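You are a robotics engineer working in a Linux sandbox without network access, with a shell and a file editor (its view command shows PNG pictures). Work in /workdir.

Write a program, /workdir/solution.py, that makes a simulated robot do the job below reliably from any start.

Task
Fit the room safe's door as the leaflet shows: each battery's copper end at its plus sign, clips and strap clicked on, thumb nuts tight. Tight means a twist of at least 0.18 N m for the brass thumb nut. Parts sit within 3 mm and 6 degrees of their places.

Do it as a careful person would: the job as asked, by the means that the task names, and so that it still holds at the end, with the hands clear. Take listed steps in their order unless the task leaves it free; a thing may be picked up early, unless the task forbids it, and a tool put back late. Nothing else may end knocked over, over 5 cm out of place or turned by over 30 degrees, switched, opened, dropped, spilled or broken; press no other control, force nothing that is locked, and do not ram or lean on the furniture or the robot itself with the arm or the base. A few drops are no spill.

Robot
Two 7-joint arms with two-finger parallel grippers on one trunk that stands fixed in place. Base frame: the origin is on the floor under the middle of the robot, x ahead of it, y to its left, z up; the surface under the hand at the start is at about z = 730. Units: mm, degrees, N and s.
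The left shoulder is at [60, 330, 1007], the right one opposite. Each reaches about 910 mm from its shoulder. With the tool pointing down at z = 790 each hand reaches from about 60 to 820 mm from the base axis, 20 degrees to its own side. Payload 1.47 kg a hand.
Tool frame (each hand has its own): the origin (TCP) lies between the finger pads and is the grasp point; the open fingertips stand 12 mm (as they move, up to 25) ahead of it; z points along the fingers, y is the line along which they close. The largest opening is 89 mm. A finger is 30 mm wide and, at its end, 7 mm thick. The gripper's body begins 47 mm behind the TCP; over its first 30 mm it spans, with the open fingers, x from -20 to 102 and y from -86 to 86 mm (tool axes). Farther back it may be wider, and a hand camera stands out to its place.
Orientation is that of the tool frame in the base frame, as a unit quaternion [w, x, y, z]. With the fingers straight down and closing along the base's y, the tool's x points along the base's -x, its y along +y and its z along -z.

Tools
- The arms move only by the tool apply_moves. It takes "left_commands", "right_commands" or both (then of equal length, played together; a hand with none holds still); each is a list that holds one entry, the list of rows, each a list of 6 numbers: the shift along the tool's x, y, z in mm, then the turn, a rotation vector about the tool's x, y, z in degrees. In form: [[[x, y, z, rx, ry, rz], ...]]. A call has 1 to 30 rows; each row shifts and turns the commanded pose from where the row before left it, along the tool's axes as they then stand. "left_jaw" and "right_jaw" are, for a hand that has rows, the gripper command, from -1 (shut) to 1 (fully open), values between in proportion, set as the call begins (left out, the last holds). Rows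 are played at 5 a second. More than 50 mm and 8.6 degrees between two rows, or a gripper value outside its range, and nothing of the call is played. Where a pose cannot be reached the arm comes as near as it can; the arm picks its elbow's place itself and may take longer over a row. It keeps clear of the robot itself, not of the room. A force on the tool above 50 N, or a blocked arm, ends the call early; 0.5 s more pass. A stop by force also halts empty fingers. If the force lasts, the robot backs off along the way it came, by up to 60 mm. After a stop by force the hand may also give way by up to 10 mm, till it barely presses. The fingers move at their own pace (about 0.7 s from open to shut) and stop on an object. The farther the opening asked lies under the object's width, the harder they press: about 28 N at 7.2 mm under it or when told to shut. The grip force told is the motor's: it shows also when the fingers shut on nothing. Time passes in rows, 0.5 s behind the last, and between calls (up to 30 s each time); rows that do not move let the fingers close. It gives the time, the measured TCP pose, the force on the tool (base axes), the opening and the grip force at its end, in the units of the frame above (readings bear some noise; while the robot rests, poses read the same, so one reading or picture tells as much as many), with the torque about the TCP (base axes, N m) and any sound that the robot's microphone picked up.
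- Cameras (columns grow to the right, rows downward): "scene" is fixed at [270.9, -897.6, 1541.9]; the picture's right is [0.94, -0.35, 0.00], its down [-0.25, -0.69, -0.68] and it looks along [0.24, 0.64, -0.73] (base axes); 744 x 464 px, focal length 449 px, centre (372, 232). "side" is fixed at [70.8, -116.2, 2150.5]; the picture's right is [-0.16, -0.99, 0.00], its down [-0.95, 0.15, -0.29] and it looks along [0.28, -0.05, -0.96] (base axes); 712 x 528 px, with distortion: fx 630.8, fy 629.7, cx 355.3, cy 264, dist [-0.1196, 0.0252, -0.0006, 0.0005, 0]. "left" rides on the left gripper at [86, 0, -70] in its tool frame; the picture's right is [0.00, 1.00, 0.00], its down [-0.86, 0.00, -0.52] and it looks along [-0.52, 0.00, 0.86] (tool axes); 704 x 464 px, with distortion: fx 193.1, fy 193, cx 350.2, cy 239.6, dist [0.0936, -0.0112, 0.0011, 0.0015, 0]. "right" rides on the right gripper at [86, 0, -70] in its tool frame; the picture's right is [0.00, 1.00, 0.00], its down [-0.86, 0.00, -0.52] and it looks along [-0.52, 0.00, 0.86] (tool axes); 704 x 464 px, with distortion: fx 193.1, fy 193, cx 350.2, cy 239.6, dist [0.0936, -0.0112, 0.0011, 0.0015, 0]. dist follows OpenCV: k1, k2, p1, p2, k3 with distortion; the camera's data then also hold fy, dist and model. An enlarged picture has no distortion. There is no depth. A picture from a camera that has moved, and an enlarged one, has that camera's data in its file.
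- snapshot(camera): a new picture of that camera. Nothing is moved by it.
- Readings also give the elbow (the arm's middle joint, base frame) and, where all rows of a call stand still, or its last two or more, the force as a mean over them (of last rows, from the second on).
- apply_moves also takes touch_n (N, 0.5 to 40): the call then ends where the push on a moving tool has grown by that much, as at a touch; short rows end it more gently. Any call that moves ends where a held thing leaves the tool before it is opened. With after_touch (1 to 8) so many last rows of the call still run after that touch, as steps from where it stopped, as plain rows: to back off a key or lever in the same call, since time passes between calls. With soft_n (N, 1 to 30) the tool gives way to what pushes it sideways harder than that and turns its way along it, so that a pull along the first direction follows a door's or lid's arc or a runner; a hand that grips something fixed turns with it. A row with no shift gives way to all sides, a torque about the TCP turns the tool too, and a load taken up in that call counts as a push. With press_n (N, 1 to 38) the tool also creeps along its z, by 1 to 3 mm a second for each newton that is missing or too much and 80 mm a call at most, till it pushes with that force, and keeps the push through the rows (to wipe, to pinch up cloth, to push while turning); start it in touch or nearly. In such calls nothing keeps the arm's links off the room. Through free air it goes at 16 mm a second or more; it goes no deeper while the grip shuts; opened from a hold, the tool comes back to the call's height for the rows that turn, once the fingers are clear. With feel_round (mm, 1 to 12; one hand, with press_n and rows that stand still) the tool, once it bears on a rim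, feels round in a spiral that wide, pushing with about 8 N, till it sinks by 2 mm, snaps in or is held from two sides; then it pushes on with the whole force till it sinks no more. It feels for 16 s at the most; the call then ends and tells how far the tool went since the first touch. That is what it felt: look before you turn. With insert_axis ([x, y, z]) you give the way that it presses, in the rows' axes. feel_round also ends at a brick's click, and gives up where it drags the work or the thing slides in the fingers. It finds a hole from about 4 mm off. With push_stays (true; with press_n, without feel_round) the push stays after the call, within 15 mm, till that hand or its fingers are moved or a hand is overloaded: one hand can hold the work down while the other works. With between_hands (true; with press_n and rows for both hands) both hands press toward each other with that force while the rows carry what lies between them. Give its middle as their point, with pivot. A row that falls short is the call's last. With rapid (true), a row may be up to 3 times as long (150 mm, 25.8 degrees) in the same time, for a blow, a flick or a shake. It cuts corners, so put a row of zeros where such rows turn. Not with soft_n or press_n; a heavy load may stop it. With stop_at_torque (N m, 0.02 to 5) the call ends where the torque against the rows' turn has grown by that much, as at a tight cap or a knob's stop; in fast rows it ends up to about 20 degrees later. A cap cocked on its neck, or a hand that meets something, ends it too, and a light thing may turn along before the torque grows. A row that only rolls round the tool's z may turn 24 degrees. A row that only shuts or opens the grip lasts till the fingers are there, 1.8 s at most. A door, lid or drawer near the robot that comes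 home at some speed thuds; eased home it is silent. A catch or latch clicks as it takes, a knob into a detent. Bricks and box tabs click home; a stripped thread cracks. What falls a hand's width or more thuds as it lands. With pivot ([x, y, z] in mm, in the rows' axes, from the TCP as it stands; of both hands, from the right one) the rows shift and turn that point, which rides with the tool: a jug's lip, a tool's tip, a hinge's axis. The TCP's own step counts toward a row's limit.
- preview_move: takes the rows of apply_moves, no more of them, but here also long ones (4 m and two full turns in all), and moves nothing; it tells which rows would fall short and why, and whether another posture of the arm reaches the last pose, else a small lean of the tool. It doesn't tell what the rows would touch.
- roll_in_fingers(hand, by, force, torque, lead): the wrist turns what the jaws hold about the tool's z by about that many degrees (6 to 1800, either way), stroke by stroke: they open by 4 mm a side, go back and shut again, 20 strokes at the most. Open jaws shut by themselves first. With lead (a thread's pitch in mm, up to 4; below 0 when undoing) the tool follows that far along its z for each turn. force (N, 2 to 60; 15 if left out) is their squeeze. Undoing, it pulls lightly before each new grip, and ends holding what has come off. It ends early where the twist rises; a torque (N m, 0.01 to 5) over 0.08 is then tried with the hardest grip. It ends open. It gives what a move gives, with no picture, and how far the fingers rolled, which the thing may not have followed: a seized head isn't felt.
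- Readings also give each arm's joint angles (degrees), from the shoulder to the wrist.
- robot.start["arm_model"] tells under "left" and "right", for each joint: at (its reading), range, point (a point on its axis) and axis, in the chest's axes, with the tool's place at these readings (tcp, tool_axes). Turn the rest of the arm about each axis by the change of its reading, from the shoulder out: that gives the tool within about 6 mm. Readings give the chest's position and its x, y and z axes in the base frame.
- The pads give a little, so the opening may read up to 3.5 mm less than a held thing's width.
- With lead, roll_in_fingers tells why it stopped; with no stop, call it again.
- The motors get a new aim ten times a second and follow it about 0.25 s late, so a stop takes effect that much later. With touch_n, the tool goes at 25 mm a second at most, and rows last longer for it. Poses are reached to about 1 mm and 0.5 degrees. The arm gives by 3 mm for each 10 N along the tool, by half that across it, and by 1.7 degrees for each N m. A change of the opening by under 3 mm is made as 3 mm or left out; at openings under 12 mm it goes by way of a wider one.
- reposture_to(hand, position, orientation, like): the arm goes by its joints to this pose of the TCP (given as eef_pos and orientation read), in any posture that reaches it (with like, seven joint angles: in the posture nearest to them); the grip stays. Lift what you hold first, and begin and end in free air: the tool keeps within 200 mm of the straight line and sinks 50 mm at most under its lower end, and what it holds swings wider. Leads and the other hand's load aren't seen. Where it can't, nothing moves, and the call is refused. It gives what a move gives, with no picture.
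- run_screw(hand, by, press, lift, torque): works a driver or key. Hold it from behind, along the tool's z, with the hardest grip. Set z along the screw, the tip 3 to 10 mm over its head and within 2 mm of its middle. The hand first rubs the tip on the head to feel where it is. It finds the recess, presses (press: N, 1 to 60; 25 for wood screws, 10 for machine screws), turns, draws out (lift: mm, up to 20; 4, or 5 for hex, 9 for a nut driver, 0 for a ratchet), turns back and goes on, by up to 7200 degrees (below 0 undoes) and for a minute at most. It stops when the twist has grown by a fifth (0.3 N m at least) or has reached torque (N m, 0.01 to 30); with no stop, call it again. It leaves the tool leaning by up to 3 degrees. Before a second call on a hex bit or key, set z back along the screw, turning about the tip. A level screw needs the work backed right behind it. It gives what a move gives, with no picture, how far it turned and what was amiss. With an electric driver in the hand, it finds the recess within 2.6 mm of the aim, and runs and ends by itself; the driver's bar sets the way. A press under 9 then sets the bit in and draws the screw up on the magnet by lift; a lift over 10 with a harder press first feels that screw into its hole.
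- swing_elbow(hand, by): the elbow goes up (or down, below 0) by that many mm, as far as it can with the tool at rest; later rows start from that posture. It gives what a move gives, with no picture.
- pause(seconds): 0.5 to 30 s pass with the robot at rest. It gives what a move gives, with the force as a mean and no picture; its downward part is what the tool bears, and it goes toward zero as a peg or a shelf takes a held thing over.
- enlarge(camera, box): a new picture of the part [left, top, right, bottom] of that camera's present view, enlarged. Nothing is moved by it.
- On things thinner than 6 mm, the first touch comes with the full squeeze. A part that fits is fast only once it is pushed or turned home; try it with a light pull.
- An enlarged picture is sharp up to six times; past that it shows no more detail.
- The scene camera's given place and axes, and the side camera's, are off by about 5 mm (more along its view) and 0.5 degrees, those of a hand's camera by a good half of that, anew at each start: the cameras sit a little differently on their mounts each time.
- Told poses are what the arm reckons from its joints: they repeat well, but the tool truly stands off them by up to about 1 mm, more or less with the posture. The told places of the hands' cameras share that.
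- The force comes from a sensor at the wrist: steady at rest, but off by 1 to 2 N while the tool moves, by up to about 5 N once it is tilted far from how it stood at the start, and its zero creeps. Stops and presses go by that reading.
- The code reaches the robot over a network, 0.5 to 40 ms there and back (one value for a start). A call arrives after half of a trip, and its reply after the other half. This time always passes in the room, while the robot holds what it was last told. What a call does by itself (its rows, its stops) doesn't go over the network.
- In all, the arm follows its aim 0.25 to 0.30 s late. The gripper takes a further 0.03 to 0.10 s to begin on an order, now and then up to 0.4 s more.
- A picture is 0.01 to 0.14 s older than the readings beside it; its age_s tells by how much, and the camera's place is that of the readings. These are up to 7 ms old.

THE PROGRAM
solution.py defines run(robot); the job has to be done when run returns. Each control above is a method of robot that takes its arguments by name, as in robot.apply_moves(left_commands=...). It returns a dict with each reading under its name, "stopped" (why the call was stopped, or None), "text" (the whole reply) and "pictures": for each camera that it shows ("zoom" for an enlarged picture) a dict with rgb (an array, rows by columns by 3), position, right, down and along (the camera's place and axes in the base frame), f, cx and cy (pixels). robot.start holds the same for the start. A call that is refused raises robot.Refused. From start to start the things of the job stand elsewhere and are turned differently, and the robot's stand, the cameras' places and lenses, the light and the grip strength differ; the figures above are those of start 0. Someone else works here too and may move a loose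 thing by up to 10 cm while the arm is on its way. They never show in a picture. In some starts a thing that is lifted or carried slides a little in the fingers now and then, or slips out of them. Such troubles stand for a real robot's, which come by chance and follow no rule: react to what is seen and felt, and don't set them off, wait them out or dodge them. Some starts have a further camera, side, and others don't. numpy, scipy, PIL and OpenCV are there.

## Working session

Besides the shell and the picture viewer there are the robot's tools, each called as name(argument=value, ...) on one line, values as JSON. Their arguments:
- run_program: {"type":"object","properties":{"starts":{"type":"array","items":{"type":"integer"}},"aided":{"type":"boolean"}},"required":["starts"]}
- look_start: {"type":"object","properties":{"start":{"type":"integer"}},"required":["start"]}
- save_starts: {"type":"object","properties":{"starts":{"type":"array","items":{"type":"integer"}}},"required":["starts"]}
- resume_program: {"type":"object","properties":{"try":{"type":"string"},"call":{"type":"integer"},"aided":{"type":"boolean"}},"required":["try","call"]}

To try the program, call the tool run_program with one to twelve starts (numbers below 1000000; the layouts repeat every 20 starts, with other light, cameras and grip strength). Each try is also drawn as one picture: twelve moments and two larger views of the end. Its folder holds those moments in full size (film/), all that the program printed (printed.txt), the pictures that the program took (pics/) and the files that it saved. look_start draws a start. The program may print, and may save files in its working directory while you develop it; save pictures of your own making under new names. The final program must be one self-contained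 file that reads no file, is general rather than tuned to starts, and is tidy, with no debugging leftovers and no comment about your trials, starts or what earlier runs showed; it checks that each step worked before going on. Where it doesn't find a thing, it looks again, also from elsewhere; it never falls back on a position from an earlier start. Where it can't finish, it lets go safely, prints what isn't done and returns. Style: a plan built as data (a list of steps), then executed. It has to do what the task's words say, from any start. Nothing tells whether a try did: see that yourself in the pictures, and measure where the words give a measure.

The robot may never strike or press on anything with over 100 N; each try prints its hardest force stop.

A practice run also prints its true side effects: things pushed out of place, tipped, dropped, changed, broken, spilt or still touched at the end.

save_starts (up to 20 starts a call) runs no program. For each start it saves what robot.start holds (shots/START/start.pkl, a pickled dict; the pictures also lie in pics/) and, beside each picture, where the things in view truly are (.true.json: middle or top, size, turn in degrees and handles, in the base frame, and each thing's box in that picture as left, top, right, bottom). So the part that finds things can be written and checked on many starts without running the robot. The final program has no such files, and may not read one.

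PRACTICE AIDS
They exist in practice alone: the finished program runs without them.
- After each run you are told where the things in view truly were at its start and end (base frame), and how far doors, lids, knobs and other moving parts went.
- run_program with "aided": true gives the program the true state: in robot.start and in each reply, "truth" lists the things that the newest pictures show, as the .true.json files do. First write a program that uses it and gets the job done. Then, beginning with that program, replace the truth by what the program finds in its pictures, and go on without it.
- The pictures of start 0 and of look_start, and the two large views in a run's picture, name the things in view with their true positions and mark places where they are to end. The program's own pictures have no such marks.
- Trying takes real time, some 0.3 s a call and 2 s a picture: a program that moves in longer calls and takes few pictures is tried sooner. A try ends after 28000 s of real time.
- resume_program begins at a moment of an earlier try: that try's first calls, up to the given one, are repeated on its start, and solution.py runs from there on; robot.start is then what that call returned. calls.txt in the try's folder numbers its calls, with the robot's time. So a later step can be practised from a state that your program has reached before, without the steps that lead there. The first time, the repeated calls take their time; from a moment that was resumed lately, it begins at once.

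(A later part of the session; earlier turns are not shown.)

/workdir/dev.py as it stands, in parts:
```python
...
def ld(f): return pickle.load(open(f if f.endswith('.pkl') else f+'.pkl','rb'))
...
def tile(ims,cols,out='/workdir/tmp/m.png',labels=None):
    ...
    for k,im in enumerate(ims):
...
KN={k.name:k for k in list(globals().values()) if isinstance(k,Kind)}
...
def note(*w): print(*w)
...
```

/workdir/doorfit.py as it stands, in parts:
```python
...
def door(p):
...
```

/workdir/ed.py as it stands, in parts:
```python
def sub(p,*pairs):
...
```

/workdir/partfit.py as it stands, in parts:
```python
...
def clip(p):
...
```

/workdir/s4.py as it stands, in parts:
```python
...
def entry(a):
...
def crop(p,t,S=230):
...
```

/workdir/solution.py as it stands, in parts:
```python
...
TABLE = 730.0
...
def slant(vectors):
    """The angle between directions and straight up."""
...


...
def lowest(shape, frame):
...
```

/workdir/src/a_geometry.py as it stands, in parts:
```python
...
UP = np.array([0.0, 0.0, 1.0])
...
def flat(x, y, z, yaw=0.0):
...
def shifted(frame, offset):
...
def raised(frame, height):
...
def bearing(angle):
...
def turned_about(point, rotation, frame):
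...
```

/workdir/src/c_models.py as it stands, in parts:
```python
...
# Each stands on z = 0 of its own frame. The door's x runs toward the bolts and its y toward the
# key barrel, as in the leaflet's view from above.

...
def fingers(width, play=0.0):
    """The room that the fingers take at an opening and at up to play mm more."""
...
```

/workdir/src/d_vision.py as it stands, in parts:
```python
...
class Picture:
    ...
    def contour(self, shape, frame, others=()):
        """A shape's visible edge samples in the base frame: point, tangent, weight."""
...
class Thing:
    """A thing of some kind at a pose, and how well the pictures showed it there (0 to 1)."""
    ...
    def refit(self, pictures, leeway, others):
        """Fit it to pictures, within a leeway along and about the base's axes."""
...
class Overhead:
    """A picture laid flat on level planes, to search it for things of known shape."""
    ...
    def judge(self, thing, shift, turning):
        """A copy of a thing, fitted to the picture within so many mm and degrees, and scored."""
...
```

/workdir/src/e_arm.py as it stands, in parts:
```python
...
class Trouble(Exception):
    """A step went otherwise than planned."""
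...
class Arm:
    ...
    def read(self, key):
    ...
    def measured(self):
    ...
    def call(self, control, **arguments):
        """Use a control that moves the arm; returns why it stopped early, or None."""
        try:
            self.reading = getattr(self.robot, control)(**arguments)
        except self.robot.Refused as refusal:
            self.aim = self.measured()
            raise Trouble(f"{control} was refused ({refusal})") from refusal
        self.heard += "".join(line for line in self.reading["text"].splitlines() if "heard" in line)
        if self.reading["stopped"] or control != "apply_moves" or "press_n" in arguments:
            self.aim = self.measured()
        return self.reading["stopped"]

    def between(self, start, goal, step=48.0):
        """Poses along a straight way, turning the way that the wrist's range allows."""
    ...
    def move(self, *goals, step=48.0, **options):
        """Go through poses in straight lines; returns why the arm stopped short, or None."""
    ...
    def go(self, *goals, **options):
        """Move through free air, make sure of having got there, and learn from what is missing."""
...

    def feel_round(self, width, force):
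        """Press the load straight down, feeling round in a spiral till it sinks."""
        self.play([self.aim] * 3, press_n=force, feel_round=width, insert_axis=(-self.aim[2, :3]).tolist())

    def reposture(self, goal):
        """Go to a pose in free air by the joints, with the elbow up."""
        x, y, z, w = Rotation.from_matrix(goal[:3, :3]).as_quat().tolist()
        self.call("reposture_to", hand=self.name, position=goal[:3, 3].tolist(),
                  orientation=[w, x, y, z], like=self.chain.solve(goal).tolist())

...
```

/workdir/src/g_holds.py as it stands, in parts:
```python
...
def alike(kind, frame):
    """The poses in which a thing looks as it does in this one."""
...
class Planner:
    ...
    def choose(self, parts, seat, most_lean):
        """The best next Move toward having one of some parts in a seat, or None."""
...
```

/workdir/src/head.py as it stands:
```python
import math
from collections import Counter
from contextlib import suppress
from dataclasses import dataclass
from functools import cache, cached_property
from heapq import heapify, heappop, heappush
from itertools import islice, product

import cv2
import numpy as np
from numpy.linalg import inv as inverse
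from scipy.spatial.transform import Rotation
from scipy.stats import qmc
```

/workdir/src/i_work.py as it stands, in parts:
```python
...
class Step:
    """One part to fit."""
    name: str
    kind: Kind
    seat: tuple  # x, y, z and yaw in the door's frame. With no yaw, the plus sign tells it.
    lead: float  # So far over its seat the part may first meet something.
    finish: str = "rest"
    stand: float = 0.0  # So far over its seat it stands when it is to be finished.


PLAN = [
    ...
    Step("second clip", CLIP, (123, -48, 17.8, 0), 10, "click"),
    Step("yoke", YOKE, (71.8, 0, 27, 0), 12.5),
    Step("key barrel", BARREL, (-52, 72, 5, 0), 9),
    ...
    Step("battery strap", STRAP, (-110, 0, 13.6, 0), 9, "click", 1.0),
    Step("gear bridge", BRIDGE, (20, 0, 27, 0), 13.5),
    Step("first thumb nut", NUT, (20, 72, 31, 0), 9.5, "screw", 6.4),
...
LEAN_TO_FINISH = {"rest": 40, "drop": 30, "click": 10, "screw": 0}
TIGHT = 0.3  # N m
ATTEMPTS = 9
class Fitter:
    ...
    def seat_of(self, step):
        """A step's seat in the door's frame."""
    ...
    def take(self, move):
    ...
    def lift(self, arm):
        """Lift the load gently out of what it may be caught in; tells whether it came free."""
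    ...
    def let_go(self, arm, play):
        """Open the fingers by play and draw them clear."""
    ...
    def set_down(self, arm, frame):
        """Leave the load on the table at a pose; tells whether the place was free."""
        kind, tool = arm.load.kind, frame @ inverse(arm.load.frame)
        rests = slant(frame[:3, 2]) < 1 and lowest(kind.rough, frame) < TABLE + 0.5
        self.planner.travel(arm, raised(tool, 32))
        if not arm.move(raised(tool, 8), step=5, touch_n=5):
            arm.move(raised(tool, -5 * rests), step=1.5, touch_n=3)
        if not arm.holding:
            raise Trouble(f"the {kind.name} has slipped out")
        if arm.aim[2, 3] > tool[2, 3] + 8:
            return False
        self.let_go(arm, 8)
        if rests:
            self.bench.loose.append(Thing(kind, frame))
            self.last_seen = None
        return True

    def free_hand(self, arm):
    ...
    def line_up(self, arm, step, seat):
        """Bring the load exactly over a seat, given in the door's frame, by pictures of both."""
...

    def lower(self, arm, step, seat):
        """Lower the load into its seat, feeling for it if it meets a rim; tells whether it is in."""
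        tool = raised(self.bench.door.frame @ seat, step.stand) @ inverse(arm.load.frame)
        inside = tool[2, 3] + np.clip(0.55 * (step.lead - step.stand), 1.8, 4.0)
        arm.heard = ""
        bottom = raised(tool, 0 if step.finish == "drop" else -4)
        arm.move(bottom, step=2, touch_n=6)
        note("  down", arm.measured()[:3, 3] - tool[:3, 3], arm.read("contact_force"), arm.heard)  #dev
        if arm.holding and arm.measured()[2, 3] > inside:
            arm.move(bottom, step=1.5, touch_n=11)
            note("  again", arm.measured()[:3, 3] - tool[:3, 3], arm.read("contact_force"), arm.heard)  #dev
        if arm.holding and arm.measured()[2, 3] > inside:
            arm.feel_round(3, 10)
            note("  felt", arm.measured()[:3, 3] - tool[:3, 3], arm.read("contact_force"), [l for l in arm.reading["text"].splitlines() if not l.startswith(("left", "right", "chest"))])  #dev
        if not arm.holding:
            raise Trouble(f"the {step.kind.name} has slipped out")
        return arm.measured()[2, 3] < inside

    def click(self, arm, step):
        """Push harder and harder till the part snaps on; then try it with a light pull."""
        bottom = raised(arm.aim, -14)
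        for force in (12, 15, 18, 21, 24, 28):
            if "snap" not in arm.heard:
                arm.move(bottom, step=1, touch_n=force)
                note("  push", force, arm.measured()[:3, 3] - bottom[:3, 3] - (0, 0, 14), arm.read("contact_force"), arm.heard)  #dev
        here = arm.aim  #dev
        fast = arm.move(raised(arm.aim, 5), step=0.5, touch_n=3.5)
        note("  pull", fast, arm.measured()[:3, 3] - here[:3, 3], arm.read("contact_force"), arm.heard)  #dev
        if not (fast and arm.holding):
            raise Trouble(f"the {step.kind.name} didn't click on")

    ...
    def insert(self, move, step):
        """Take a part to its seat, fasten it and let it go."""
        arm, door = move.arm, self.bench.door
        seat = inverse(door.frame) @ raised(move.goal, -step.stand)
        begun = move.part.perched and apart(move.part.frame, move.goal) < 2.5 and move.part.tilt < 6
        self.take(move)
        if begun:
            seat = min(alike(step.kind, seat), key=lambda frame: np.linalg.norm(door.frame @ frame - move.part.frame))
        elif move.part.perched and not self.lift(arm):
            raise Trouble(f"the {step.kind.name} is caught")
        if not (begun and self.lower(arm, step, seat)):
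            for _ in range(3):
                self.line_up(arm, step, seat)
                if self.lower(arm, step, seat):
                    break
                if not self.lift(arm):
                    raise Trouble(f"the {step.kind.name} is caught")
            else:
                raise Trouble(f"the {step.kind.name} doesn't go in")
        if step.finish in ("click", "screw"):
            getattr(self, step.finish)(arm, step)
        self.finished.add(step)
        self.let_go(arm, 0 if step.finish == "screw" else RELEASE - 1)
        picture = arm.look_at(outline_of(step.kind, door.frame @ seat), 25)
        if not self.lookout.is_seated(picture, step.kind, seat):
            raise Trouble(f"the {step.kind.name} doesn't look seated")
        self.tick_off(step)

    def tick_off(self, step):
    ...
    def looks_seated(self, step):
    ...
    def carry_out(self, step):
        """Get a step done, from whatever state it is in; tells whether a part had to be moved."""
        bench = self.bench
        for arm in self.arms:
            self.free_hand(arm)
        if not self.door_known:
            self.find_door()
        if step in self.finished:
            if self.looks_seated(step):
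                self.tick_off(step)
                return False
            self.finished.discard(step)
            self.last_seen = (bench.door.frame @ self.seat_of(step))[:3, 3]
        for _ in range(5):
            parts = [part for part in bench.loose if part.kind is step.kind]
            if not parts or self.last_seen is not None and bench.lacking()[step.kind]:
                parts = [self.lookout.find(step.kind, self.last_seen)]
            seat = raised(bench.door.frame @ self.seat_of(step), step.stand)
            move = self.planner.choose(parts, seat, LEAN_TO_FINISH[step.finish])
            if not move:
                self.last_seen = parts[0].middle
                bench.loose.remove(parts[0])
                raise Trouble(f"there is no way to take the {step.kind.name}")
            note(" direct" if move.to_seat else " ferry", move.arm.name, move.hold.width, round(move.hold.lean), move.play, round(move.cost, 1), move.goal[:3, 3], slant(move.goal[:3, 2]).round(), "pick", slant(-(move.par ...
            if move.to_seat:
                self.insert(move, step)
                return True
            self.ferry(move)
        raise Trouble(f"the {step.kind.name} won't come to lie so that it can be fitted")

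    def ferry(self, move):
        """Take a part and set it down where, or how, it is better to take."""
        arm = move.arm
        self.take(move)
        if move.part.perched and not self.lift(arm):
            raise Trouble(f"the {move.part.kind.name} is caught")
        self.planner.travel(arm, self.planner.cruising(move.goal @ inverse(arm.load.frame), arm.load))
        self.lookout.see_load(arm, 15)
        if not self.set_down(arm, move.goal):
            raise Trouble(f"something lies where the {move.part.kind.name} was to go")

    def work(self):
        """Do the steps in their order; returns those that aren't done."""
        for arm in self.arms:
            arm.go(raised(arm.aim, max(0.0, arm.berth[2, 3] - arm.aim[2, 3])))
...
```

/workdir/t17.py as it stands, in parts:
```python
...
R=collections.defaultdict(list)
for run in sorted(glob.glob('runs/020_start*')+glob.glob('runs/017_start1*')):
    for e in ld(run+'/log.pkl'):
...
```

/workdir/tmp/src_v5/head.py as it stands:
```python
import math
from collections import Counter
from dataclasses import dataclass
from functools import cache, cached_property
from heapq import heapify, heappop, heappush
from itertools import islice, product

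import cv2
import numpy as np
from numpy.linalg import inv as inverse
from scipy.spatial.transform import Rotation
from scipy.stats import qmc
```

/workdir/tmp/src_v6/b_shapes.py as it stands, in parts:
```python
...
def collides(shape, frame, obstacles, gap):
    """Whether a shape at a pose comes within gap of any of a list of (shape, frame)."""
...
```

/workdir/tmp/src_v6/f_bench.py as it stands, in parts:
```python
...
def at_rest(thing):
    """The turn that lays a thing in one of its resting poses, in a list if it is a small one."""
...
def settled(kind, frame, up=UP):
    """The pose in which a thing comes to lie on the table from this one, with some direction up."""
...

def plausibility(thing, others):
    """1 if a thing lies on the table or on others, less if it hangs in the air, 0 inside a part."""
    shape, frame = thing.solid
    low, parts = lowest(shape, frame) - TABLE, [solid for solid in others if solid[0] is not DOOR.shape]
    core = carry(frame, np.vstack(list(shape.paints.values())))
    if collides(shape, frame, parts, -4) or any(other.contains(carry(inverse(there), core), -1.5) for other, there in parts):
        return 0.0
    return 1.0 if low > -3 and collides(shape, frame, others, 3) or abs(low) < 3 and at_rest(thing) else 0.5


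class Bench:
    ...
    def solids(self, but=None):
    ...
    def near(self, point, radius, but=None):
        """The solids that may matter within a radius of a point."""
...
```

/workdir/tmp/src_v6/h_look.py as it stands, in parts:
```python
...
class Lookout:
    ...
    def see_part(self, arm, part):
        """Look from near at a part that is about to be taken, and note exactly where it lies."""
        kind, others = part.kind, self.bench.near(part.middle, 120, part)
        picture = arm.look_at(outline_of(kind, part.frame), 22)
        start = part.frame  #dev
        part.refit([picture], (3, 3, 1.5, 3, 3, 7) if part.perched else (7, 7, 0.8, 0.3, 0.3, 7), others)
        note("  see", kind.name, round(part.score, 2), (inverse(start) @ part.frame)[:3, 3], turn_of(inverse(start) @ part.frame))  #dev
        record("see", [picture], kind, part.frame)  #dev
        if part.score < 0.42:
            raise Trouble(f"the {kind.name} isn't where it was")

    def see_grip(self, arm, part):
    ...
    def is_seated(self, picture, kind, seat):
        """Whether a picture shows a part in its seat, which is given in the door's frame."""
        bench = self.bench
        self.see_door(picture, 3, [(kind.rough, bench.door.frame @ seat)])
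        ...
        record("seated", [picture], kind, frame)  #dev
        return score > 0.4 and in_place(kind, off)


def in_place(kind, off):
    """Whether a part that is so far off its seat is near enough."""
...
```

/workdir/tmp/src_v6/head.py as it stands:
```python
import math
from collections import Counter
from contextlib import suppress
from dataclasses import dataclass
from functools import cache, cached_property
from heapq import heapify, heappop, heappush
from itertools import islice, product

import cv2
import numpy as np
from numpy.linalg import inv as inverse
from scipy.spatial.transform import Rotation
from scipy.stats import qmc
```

```bash
cd /workdir && python - <<'EOF'
from ed import *
between('i_work.py','    def lower(self','    def click(self','''    def lower(self, arm, step, seat, probes):
        """Lower the load into its seat; tells whether it is in. From a rim it hops to the next probe."""
        kind, arm.heard = step.kind, ""
        for count, probe in enumerate(probes):
            spin = kind.period * count * 0.4 % kind.period if 0 < kind.period < 90 else 0  # For teeth to mesh.
            tool = self.bench.door.frame @ shifted(seat @ flat(0, 0, step.stand, spin), probe) @ inverse(arm.load.frame)
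            if count:
                clear = raised(arm.aim, 3.5)
                arm.go(clear, raised(tool, clear[2, 3] - tool[2, 3]), step=4)
            for force in step.pushes:
                arm.move(raised(tool, 0 if step.finish == "drop" else -4), step=2, touch_n=force)
                note("  down" if force == step.pushes[0] and not count else f"  again{count}", arm.measured()[:3, 3] - tool[:3, 3], arm.read("contact_force"), arm.heard)  #dev
                if not arm.holding:
                    raise Trouble(f"the {kind.name} has slipped out")
                if arm.measured()[2, 3] - tool[2, 3] < np.clip(0.55 * (step.lead - step.stand), 1.8, 4.0):
                    return True
        return False

''')
between('i_work.py','        begun = move.part','        if step.finish in ("click"','''        found = move.part.frame
        begun = move.part.perched and in_place(step.kind, inverse(move.goal) @ raised(found, move.goal[2, 3] - found[2, 3]))
        self.take(move)
        if move.part.perched and not begun and not self.lift(arm):
            raise Trouble(f"the {step.kind.name} is caught")
        if not (begun and self.lower(arm, step, seat, PROBES[0][:1])):
            for probes in PROBES:
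                self.line_up(arm, step, seat)
                if self.lower(arm, step, seat, probes):
                    break
                if not self.lift(arm):
                    raise Trouble(f"the {step.kind.name} is caught")
            else:
                raise Trouble(f"the {step.kind.name} doesn't go in")
''')
sub('i_work.py',
'''    stand: float = 0.0  # So far over its seat it stands when it is to be finished.
''','''    stand: float = 0.0  # So far over its seat it stands when it is to be finished.
    pushes: tuple = (6, 11)  # The forces that ease it in; more would tip a long part in the fingers.
''',
'(71.8, 0, 27, 0), 12.5)','(71.8, 0, 27, 0), 12.5, pushes=(4,))',
'(20, 0, 27, 0), 13.5)','(20, 0, 27, 0), 13.5, pushes=(4,))',
'''TIGHT = 0.3''','''PROBES = [[np.zeros(3), *(bearing(first + angle) * radius for angle in (0, 180, 90, 270))]
          for first, radius in ((0, 0.9), (45, 1.4))]
TIGHT = 0.3''')
between('e_arm.py','    def feel_round','    def reposture','')
sub('e_arm.py',''' or control != "apply_moves" or "press_n" in arguments:''',''' or control != "apply_moves":''')
sub('h_look.py',
'''        if part.score < 0.42:
            raise Trouble(f"the {kind.name} isn't where it was")
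''','''        if part.score < 0.42 or turned_round(picture, part, others):
            raise Trouble(f"the {kind.name} isn't where it was")
''',
'''        return score > 0.4 and in_place(kind, off)
''','''        return score > 0.4 and in_place(kind, off) and not turned_round(picture, Thing(kind, frame), bench.solids())


def turned_round(picture, thing, others):
    """Whether a picture shows a thing turned half round from how it is thought to lie."""
    kind, overhead = thing.kind, Overhead(picture, 2, others)
    turned = Thing(kind, thing.frame @ turned_about(kind.middle, (0, 0, 180), np.eye(4)))
    return kind.period == 360 and overhead.judge(turned, 1, 1).score > 1.2 * overhead.judge(thing, 1, 1).score
''')
EOF
sed -n '/def insert/,/def tick_off/p' src/i_work.py
```

```text
    def insert(self, move, step):
        """Take a part to its seat, fasten it and let it go."""
        arm, door = move.arm, self.bench.door
        seat = inverse(door.frame) @ raised(move.goal, -step.stand)
        found = move.part.frame
        begun = move.part.perched and in_place(step.kind, inverse(move.goal) @ raised(found, move.goal[2, 3] - found[2, 3]))
        self.take(move)
        if move.part.perched and not begun and not self.lift(arm):
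            raise Trouble(f"the {step.kind.name} is caught")
        if not (begun and self.lower(arm, step, seat, PROBES[0][:1])):
            for probes in PROBES:
                self.line_up(arm, step, seat)
                if self.lower(arm, step, seat, probes):
                    break
                if not self.lift(arm):
                    raise Trouble(f"the {step.kind.name} is caught")
            else:
                raise Trouble(f"the {step.kind.name} doesn't go in")
        if step.finish in ("click", "screw"):
            getattr(self, step.finish)(arm, step)
        self.finished.add(step)
        self.let_go(arm, 0 if step.finish == "screw" else RELEASE - 1)
        picture = arm.look_at(outline_of(step.kind, door.frame @ seat), 25)
        if not self.lookout.is_seated(picture, step.kind, seat):
            raise Trouble(f"the {step.kind.name} doesn't look seated")
        self.tick_off(step)

    def tick_off(self, step):
```

```bash
cd /workdir && python - <<'EOF'
from ed import *
sub('i_work.py','''        found = move.part.frame
        begun = move.part.perched and in_place(step.kind, inverse(move.goal) @ raised(found, move.goal[2, 3] - found[2, 3]))
        self.take(move)
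        if move.part.perched and not begun and not self.lift(arm):
''','''        off = inverse(move.goal) @ move.part.frame
        begun = move.part.perched and in_place(step.kind, raised(off, -off[2, 3]))
        self.take(move)
        if begun:
            seat = min(alike(step.kind, seat), key=lambda frame: np.linalg.norm(door.frame @ frame - move.part.frame))
        elif move.part.perched and not self.lift(arm):
''')
sub('h_look.py','''    kind, overhead = thing.kind, Overhead(picture, 2, others)
    turned = Thing(kind, thing.frame @ turned_about(kind.middle, (0, 0, 180), np.eye(4)))
    return kind.period == 360 and overhead.judge(turned, 1, 1).score > 1.2 * overhead.judge(thing, 1, 1).score
''','''    if thing.kind.period < 360:
        return False
    overhead = Overhead(picture, 2, others)
    turned = Thing(thing.kind, thing.frame @ turned_about(thing.kind.middle, (0, 0, 180), np.eye(4)))
    return overhead.judge(turned, 1, 1).score > 1.2 * overhead.judge(thing, 1, 1).score
''')
EOF
python rep.py 020 | grep ' seated \| door \|^==' | awk '/^==/{print;next}{print}' | grep -v 'second thumb nut' | cut -c1-140 | head -40; awk '/STEP first thumb/,/STEP small/' runs/020_start23/printed.txt | grep -v '^\s*\(\[p[0-9]*\]\)*\s*\(door\|seated\)' | cut -c1-200 | head -90
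```

```text
== runs/020_start23
   yoke 154.6               seated 0.44 [-0.96  0.    0.09] [ 0.17 -0.44  0.12]
   yoke 154.6               seated 0.7 [-0.17 -0.27  1.35] [0.39 0.11 0.07]
   large gear 279.2         seated 0.48 [0.61 0.48 0.44] [-0.35  0.18  0.08]
   gear bridge 461.5        seated 0.63 [-0.36  0.79  1.67] [-0.9  -0.39  0.71]
   first thumb nut 496.9    seated 0.48 [-0.88  0.89 -0.17] [ 0.   -1.37 -1.3 ]
   first thumb nut 496.9    seated 0.69 [-0.12 -0.27  1.39] [0.51 0.16 0.35]
   first thumb nut 496.9    seated 0.6 [-0.53 -0.37 -1.93] [-0.34 -1.18 -0.47]
   first thumb nut 496.9    seated 0.25 [1.11 0.93 0.4 ] [-0.26  0.26 -0.72]
   first thumb nut 496.9    seated 0.1 [-1.98  1.7   0.05] [-0.34 -0.37  1.45]
   first thumb nut 496.9    seated 0.39 [-0.44  0.11  0.03] [-0.16 -0.28 -0.33]
   first thumb nut 496.9    seated 0.36 [0.2  0.26 0.48] [-0.25  0.31  0.04]
   first thumb nut 496.9    seated 0.53 [-0.63  1.24  2.69] [-0.33  0.33  0.38]
   first thumb nut 496.9    seated 0.61 [-0.1   1.63 -0.98] [-0.41  0.02 -1.33]
   first thumb nut 496.9    seated 0.51 [-1.17  1.99  2.94] [-0.52 -0.4  -0.42]
   first thumb nut 496.9    seated 0.7 [ 0.02 -0.24  1.4 ] [-0.32 -0.1   0.67]
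   small gear 1125.3        The safe's door is fitted.
== runs/020_start26
   yoke 161.2               seated 0.72 [-0.34 -0.01  1.61] [ 0.32 -0.03  0.23]
   circuit board 304.2      door 0.77 [-0.38  2.85  0.53] [ 0.05 -0.07  0.13] 729.16
   battery strap 419.6      seated 0.79 [-0.25 -0.05  1.86] [-0.09 -0.18 -0.43]
   gear bridge 445.4        seated 0.79 [ 0.39 -0.89  1.45] [-0.29  0.14  0.36]
   small gear 808.2         The safe's door is fitted.
== runs/020_start30
== runs/020_start32
   first clip 110.8         door 0.82 [ 2.58 -1.25  0.21] [-0.02 -0.03  0.07] 728.43
   first clip 110.8         seated 0.47 [0.85 1.42 0.14] [-0.68 -0.33 -1.95]
   first clip 110.8         seated 0.74 [-0.5   0.15  1.35] [ 0.3  -0.18  0.27]
   yoke 197.2               seated 0.68 [-0.1   0.3   1.32] [-0.32 -0.78  0.22]
   battery 2 331.7          door 0.81 [1.1  2.21 0.23] [-0.01  0.02  0.05] 729.2
   battery 3 358.8          door 0.81 [-1.07 -2.25  0.02] [ 0.   -0.02 -0.06] 729.3
   battery 4 825.8          The safe's door is fitted.
== runs/020_start36
   battery 4 412.8          door 0.73 [-3.44  1.19  0.06] [-0.01  0.08 -0.67] 729.03
   battery 4 412.8          door 0.71 [-1.22 -2.53 -0.3 ] [-0.01  0.07  0.56] 728.78
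   battery 4 507.0          door 0.81 [-0.2  -2.68  0.34] [0.03 0.04 0.47] 729.22
   battery 4 507.0          seated 0.63 [ 0.35 -1.89 -0.2 ] [ 0.5  -0.12  0.37]
== runs/020_start37
== runs/020_start38
   gear bridge 441.3        seated 0.23 [-0.28 -0.3   0.07] [ 0.17 -0.15  0.15]
STEP first thumb nut 488.5
 direct right 25.2 0 14 0.2 [ 514.55 -284.74  766.04] 0.0 pick 0.0 put 0.0
  [p100]  see thumb nut 0.67 [-1.42  0.68 -0.01] [-0.   -0.01  0.  ]
  grip 25.2 14 23.9 27.4 [0.8, -0.3, -0.2] [-2.1, 32.8, -26.6, 113.7, 23.0, 38.7, -13.1]
  [p101]  held 0.72 moved [-0.2  -0.49  0.03] [-0.02 -0.02  0.  ]
first thumb nut: the right arm didn't get there (stopped in row 5 (right hand): the held thing left the tool; the commanded pose is now the measured one)
STEP first thumb nut 496.9
  [p102]  [p103]  identify thumb nut [(0.25, array([ 578., -469.,  750.]), 19), (0.24, array([ 585., -460.,  753.]), 11), (0.22, array([ 577., -465.,  747.]), 3)]
  [p104]  [p105]  [p106]  [p107]  [p108]  [p109]survey [('door', array([ 443., -259.]), 0.61), ('leaflet', array([ 754., -265.]), 0.72), ('battery rack', array([528.,   6.]), 0.62), ('thumb nut', arra
  [p110]  [p111]  [p112]  identify thumb nut [(0.74, array([ 358., -616.,  737.]), 0), (0.71, array([ 358., -616.,  740.]), 180), (0.24, array([ 357., -617.,  735.]), 11)]
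 direct right 25.2 0 14 0.3 [ 514.55 -284.74  766.04] 0.0 pick 0.0 put 0.0
  [p113]  see thumb nut 0.68 [-0.31  0.33  0.02] [ 0. -0. -0.]
  grip 25.2 14 23.9 22.6 [1.2, -0.4, 0.3] [-23.7, 14.2, -18.9, 140.7, 10.3, 26.2, -13.0]
  [p114]  held 0.72 moved [-0.26 -0.04  0.05] [ 0.01 -0.04  0.  ]
  [p115]  load 0.67 0.68 0.72 0 [0. 0. 0.] [-0.  0. -0.] 23.9
  line 16.44
  [p116]  load 0.66 0.66 0.7 0 [ 0. -0.  0.] [-0.  0.  0.] 23.9
  line 0.68
  down [ 0.04 -0.1   0.69] [1.3, -0.2, -0.3] 
  roll None 1090.0 [514.7, -285.9, 793.0] [54.9, 22.1, -49.4, 130.0, 28.4, 38.7, 175.2] 
  roll None 900.0 [515.2, -286.1, 791.0] [54.7, 22.2, -49.1, 130.4, 29.1, 37.7, 175.4] 
  roll the twist at the wrist rose to the torque asked for 183.0 [514.5, -286.0, 791.2] [24.5, 15.1, -18.9, 131.5, 9.7, 34.2, 31.0] 
  [p118]  [p119]  door 0.77 [0.85 0.45 0.39] [ 0.05 -0.03  0.03] 728.94
STEP small gear 738.1
```

```bash
cd /workdir && ls runs/020_start38 | grep -v '^p[0-9]' ; ls runs/020_start38/film | head -20; du -sh runs; df -h . | tail -1; cat s4.py | head -40
```

```text
calls.txt
film
film.png
log.pkl
pics
printed.txt
solution.py
00_0s.png
01_23s.png
02_70s.png
03_111s.png
04_141s.png
05_180s.png
06_229s.png
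07_284s.png
08_355s.png
09_505s.png
10_701s.png
11_891s.png
4.5G	runs
/dev/vda        252G  6.1G   76G   8% /
from dev import *
import time
STEPS={s.name:s for s in PLAN}
def bench_of(e):
    B=Bench(Counter(s.kind for s in PLAN))
    for n,f in e['things']:
        t=Thing(KN[n],f.copy())
        if n=='door': B.door=t
        elif n=='leaflet': B.leaflet=t
        elif n=='battery rack': B.rack=t
        else: B.loose.append(t)
    for n,f in e['fitted']: B.fitted[STEPS[n]]=Thing(STEPS[n].kind,f.copy())
    return B
def entry(a):
    r,n=a.split(':'); run='runs/%s_start%s'%tuple(r.split('/'))
    e=[e for e in ld(run+'/log.pkl') if e['tag']=='search' and e['n']==int(n)][0]
    return run,e,bench_of(e),[getpic(run,n) for n in e['ns']]
def crop(p,t,S=230):
    im=overlay(p,[(t.kind.shape,t.frame)]) if t.score>0 else overlay(p,[]); c=p.project(t.middle); h=int(max(40,(t.kind.size+8)/p.pixel_at(t.middle)))
    im=cv2.copyMakeBorder(im,600,600,600,600,0); x,y=np.clip(c,0,704).astype(int)+600
    return cv2.resize(im[y-h:y+h,x-h:x+h],(S,S),interpolation=cv2.INTER_AREA)
NEAR='016/3:16,27,58,64,71,77,84,110,121,185,211,279,336,371,390,401,425,439 016/6:29,45,58,67,78,149,214,225,241 016/1:16,47,73,107 016/2:21,53,79,90 017/1:91 017/5:50'
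WIDE='016/3:14,25,56,62,69,75,82,108,119,183,209,277,334,369,388,399,423,437 016/6:27,43,56,65,76,147,212,223,239 016/1:14,45,71,105 016/2:19,51,77,88 017/1:89'
def expand(s): return [a.split(':')[0]+':'+n for a in s.split() for n in a.split(':')[1].split(',')]
if __name__=='__main__':
    L=expand({'near':NEAR,'wide':WIDE}.get(sys.argv[1],' '.join(sys.argv[1:])))
    from multiprocessing import Pool
    def one(a):
        import io,contextlib
        run,e,B,P=entry(a); kind=KN[e['kind']]; t0=time.process_time(); out=io.StringIO()
        with contextlib.redirect_stdout(out): t=B.identify(kind,P,e['frame'][:3,3],e['radius'],3 if e['radius']<50 else 1)
        t=t[0] if t else Thing(kind,e['frame'])
        return a,'%s %.0fs %s'%(a,time.process_time()-t0,out.getvalue().strip().replace('array','').replace('identify','')),[crop(p,t,175) for p in P[:2]],'%s %.2f t%d'%(a[1:],t.score,t.tilt),t.frame
    ims=[];lab=[];res={}
    with Pool(2) as pool:
        for a,txt,im,l,f in pool.imap(one,L): print(txt[:170],flush=True); ims.append(np.hstack(im)); lab.append(l); res[a]=f
    tile(ims,4,labels=lab); pickle.dump(res,open('tmp/s4.pkl','wb'))
```

View /workdir/runs/020_start23/film.png

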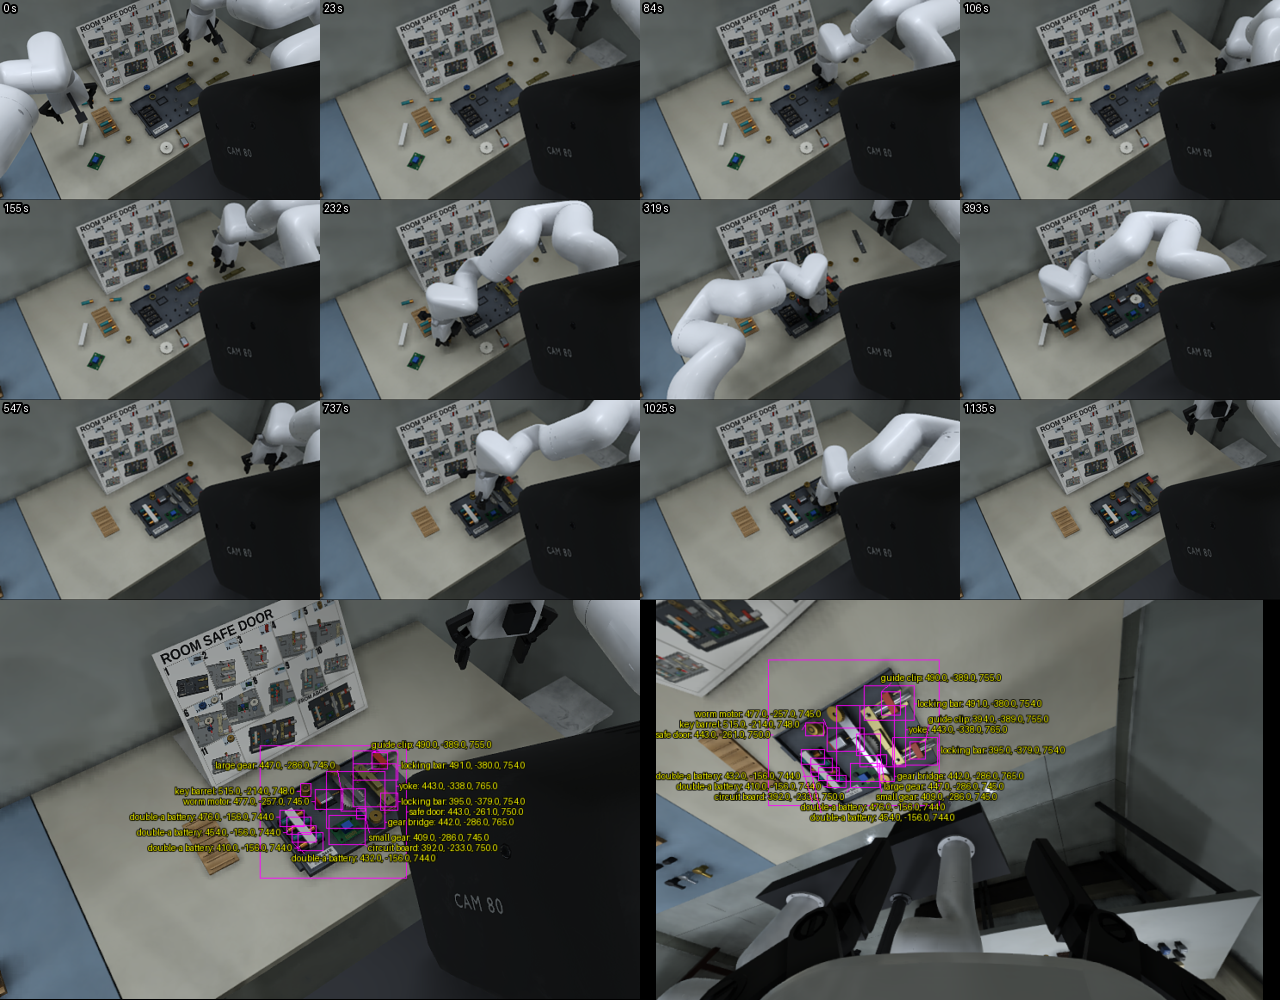

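```bash
cd /workdir && (OMP_NUM_THREADS=1 python s4.py near > tmp/s4a.out 2>&1; cp tmp/s4.pkl tmp/s4a.pkl) ; python - <<'EOF'
from ed import *
sub('i_work.py','''        if step in self.finished:
            if self.looks_seated(step):
                self.tick_off(step)
                return False
            self.finished.discard(step)
            self.last_seen = (bench.door.frame @ self.seat_of(step))[:3, 3]
''','''        fastened = step in self.finished or step.finish in ("rest", "drop")
        if step in self.finished:
            if self.looks_seated(step):
                self.tick_off(step)
                return False
            self.finished.discard(step)
            self.last_seen = (bench.door.frame @ self.seat_of(step))[:3, 3]
''',
'''            seat = raised(bench.door.frame @ self.seat_of(step), step.stand)
            move = self.planner.choose(parts, seat, LEAN_TO_FINISH[step.finish])
''','''            seat = bench.door.frame @ self.seat_of(step)
            if fastened and in_place(step.kind, inverse(seat) @ parts[0].frame):
                bench.loose.remove(parts[0])
                self.tick_off(step)
                return False
            move = self.planner.choose(parts, raised(seat, step.stand), LEAN_TO_FINISH[step.finish])
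''')
sub('f_bench.py','''    return 1.0 if low > -3 and collides(shape, frame, others, 3) or abs(low) < 3 and at_rest(thing) else 0.5
''','''    if low > -3 and collides(shape, frame, others, 3):
        return 1.0
    return float(np.interp(abs(low), (1.5, 3.5), (1.0, 0.5))) if at_rest(thing) else 0.5
''')
EOF
sed -i "s/print('\\\\n'\*1500)/print('.'*1600)/" x_dev.py; tail -2 x_dev.py; OMP_NUM_THREADS=1 python s4.py near > tmp/s4b.out 2>&1; paste -d'\n' <(cut -c1-150 tmp/s4a.out) <(cut -c1-150 tmp/s4b.out) | sed 's/ [0-9]*s / /' | uniq -u
```

```text
    import resource; print('MEM',resource.getrusage(resource.RUSAGE_SELF).ru_maxrss//1024,'MB cpu',round(time.process_time()))
    print('.'*1600)
Still running in the background as job /tmp/bash_jobs.1000/8abc789b0f6c (pid 18538).
```

```bash
cd /workdir && tail -n +3 /tmp/bash_jobs.1000/8abc789b0f6c/stdout | sed 's/  */ /g' | head -40; python - <<'EOF'
import pickle,numpy as np
a=pickle.load(open('/workdir/tmp/s4a.pkl','rb')); b=pickle.load(open('/workdir/tmp/s4.pkl','rb'))
print([(k,round(np.abs(a[k]-b[k])[:3,3].max(),1),round(np.degrees(np.arccos(np.clip(a[k][:3,2]@b[k][:3,2],-1,1))))) for k in a if np.abs(a[k]-b[k]).max()>0.5])
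EOF
```

```text
016/3:16 locking bar [(0.59, ([ 453., -740., 747.]), 0), (0.55, ([ 459., -738., 740.]), 90), (0.53, ([ 447., -742., 740.]), 90)]
016/3:16 locking bar [(0.59, ([ 453., -741., 746.]), 0), (0.55, ([ 459., -738., 740.]), 90), (0.53, ([ 447., -742., 740.]), 90)]
016/3:58 clip [(0.75, ([ 397., -516., 740.]), 180), (0.72, ([ 397., -516., 738.]), 0), (0.63, ([ 397., -516., 739.]), 90)]
016/3:58 clip [(0.73, ([ 397., -516., 739.]), 180), (0.72, ([ 397., -516., 738.]), 0), (0.63, ([ 397., -516., 739.]), 90)]
016/3:71 clip [(0.8, ([ 389., -529., 740.]), 90), (0.69, ([ 390., -529., 736.]), 90), (0.49, ([ 390., -539., 735.]), 90)]
016/3:71 clip [(0.79, ([ 389., -529., 738.]), 90), (0.47, ([ 390., -539., 737.]), 90), (0.33, ([ 390., -528., 737.]), 0)]
016/3:77 clip [(0.82, ([ 389., -529., 740.]), 90), (0.68, ([ 390., -529., 736.]), 90), (0.49, ([ 390., -539., 738.]), 90)]
016/3:77 clip [(0.8, ([ 389., -529., 739.]), 90), (0.49, ([ 390., -539., 738.]), 90), (0.32, ([ 390., -528., 737.]), 0)]
016/3:84 clip [(0.73, ([ 385., -565., 740.]), 180), (0.72, ([ 385., -565., 739.]), 0), (0.71, ([ 384., -565., 736.]), 0)]
016/3:84 clip [(0.72, ([ 385., -565., 739.]), 0), (0.71, ([ 385., -564., 739.]), 180), (0.61, ([ 385., -565., 738.]), 90)]
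016/3:439 thumb nut [(0.74, ([ 529., -447., 739.]), 0), (0.55, ([ 530., -446., 739.]), 180), (0.31, ([ 529., -447., 742.]), 179)]
016/3:439 thumb nut [(0.7, ([ 529., -446., 737.]), 0), (0.34, ([ 530., -445., 737.]), 180), (0.32, ([ 529., -447., 742.]), 179)]
016/2:53 clip [(0.95, ([ 456., -391., 739.]), 90), (0.54, ([ 462., -384., 738.]), 81), (0.47, ([ 461., -385., 742.]), 74)]
016/2:53 clip [(0.95, ([ 456., -391., 739.]), 90), (0.52, ([ 462., -384., 739.]), 90), (0.42, ([ 457., -391., 743.]), 85)]
[('016/3:16', np.float64(1.2), 0), ('016/3:58', np.float64(1.0), 0), ('016/3:71', np.float64(1.2), 0), ('016/3:77', np.float64(1.3), 1), ('016/3:84', np.float64(16.0), 180), ('016/3:439', np.float64(2.0), 0)]
```

```bash
cd /workdir && cat > t20.py <<'EOF'
from s4 import *
ims=[];lab=[]
for a in sys.argv[1:]:
    run,e,B,P=entry(a); kind=KN[e['kind']]; f=ld('tmp/s4a.pkl')[a]; others=B.near(e['frame'][:3,3],170)
    for fl in (0,180):
        t=Thing(kind,settled(kind,f@turned_about(kind.middle,(fl,0,0),np.eye(4)),up=-UP if (f[2,2]<0)!=(fl==180) else UP),1); t.refit(P,(2,2,1.5,.3,.3,2),others)
        for p in P:
            t2=Thing(kind,t.frame); t2.refit([p],(1.5,1.5,1,.3,.3,1),others)
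            ims.append(crop(p,t2,230)); lab.append('t%d %.2f n%d'%(t.tilt,t2.score,p.contour(kind.shape,t2.frame,others)[2].sum()))
tile(ims,6,labels=lab)
EOF
OMP_NUM_THREADS=1 python t20.py 016/3:58 016/3:84 016/3:64
```

```text
(no output)
```

View /workdir/tmp/m.png

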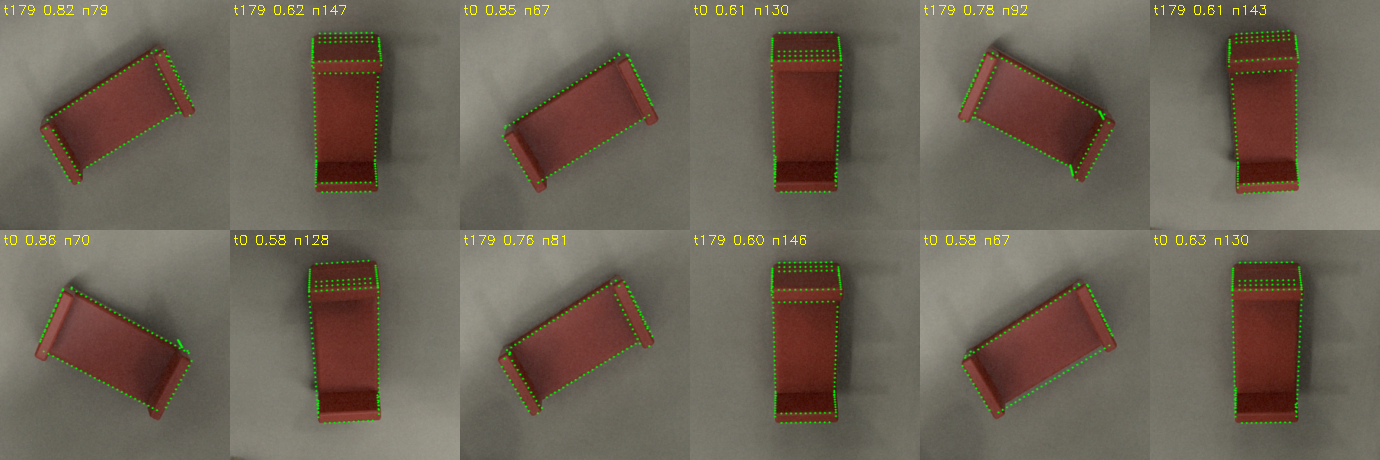

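```bash
cd /workdir && cat > t21.py <<'EOF'
from dev import *
L=[]
for run in sorted(glob.glob('runs/01[89]_start*')+glob.glob('runs/020_start*')):
    for e in ld(run+'/log.pkl'):
        if e['tag']=='search' and e['radius']<50 and e['kind'] in ('clip','thumb nut','strap','key barrel'): L.append('%s:%d'%(run[5:].replace('_start','/'),e['n']))
print(' '.join(L))
EOF
A=$(python t21.py); echo $A | wc -w; OMP_NUM_THREADS=1 timeout 570 python s4.py $A | sed 's/  */ /g; s/(\[[^]]*\]),//g' | cut -c1-110
```

```text
33
018/0:30 14s clip [(0.76,  90), (0.45,  180), (0.45,  90)]
018/0:38 14s clip [(0.82,  0), (0.6,  90), (0.4,  180)]
018/0:51 28s key barrel [(0.85,  87), (0.17,  74), (0.14,  131)]
018/0:59 29s key barrel [(0.82,  0), (0.25,  8), (0.21,  16)]
018/0:72 39s strap [(0.68,  180), (0.61,  0), (0.4,  0)]
018/0:80 36s strap [(0.7,  0), (0.38,  15), (0.35,  4)]
018/0:86 36s strap [(0.63,  0), (0.34,  12), (0.27,  6)]
018/0:92 36s strap [(0.64,  0), (0.45,  0), (0.31,  9)]
018/1:22 12s clip [(0.73,  0), (0.51,  90), (0.42,  90)]
018/1:77 21s thumb nut [(0.68,  180), (0.4,  0), (0.3,  0)]
018/2:54 37s strap [(0.62,  0), (0.37,  172), (0.36,  172)]
018/3:22 15s clip [(0.73,  90), (0.42,  180), (0.39,  90)]
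018/3:49 26s key barrel [(0.76,  0), (0.29,  180), (0.23,  12)]
018/3:58 23s key barrel [(0.85,  58), (0.34,  51), (0.31,  62)]
019/4:53 25s clip [(0.77,  180), (0.51,  90), (0.49,  90)]
019/4:61 24s clip [(0.77,  90), (0.39,  90), (0.29,  180)]
019/4:69 25s clip [(0.73,  0), (0.53,  90), (0.38,  90)]
019/4:95 23s strap [(1.02,  177), (0.92,  179), (0.88,  177)]
019/4:103 22s strap [(0.72,  0), (0.4,  12), (0.35,  5)]
019/5:22 19s thumb nut [(0.74,  0), (0.47,  13), (0.35,  136)]
019/5:35 10s thumb nut [(0.72,  0), (0.57,  180), (0.32,  178)]
019/7:22 21s clip [(0.75,  90), (0.44,  90), (0.43,  180)]
019/7:30 21s clip [(0.77,  0), (0.54,  90), (0.5,  90)]
019/7:118 21s strap [(0.61,  169), (0.44,  172), (0.34,  159)]
019/9:22 19s thumb nut [(0.77,  1), (0.46,  170), (0.41,  25)]
019/9:35 19s thumb nut [(0.73,  180), (0.45,  0), (0.27,  7)]
019/9:43 20s thumb nut [(0.7,  90), (0.58,  90), (0.27,  0)]
019/9:51 20s thumb nut [(0.75,  0), (0.5,  180), (0.33,  178)]
020/23:110 9s thumb nut [(0.74,  0), (0.61,  180), (0.4,  179)]
020/23:126 23s thumb nut [(0.67,  180), (0.32,  0), (0.3,  0)]
020/23:134 20s thumb nut [(0.6,  90), (0.59,  90), (0.23,  0)]
020/23:142 20s thumb nut [(0.72,  0), (0.56,  180), (0.44,  178)]
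020/32:25 13s clip [(0.81,  0), (0.61,  90), (0.42,  180)]
```

```bash
cd /workdir && python - <<'EOF'
from ed import *
sub('i_work.py','''        rests = slant(frame[:3, 2]) < 1 and lowest(kind.rough, frame) < TABLE + 0.5
''','','''raised(tool, -5 * rests)''','''raised(tool, -5 * stands(kind, frame))''',
'''        self.let_go(arm, 8)
        if rests:
            self.bench.loose.append(Thing(kind, frame))
            self.last_seen = None
        return True
''','''        self.let_go(arm, 8)
        return True
''',
'''            raise Trouble(f"something lies where the {move.part.kind.name} was to go")
''','''            raise Trouble(f"something lies where the {move.part.kind.name} was to go")
        if stands(move.part.kind, move.goal):
            self.bench.loose.append(Thing(move.part.kind, move.goal))
            self.last_seen = None
''')
sub('f_bench.py','''def plausibility(''','''def stands(kind, frame):
    """Whether a thing in this pose stands upright on the table."""
    return slant(frame[:3, 2]) < 1 and lowest(kind.rough, frame) < TABLE + 0.5


def plausibility(''')
EOF
python build.py x_dev.py && python -m pyflakes solution.py 2>/dev/null | head; OMP_NUM_THREADS=1 python t7.py 3 | cut -c1-200
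```

```text
3 2s bar:r3/0/14 bar:r3/0/14 clip:r3/0/14 clip:r3/0/14 yoke:r1/0/14 barrel:r0/0/14 motor:r7/0/14 gear:r0/0/14 gear:r0/0/14 board:l1/0/14 battery:l2/0/14~ battery:l7/0/9 battery:r2/0/14 battery:l7/0/9 
```

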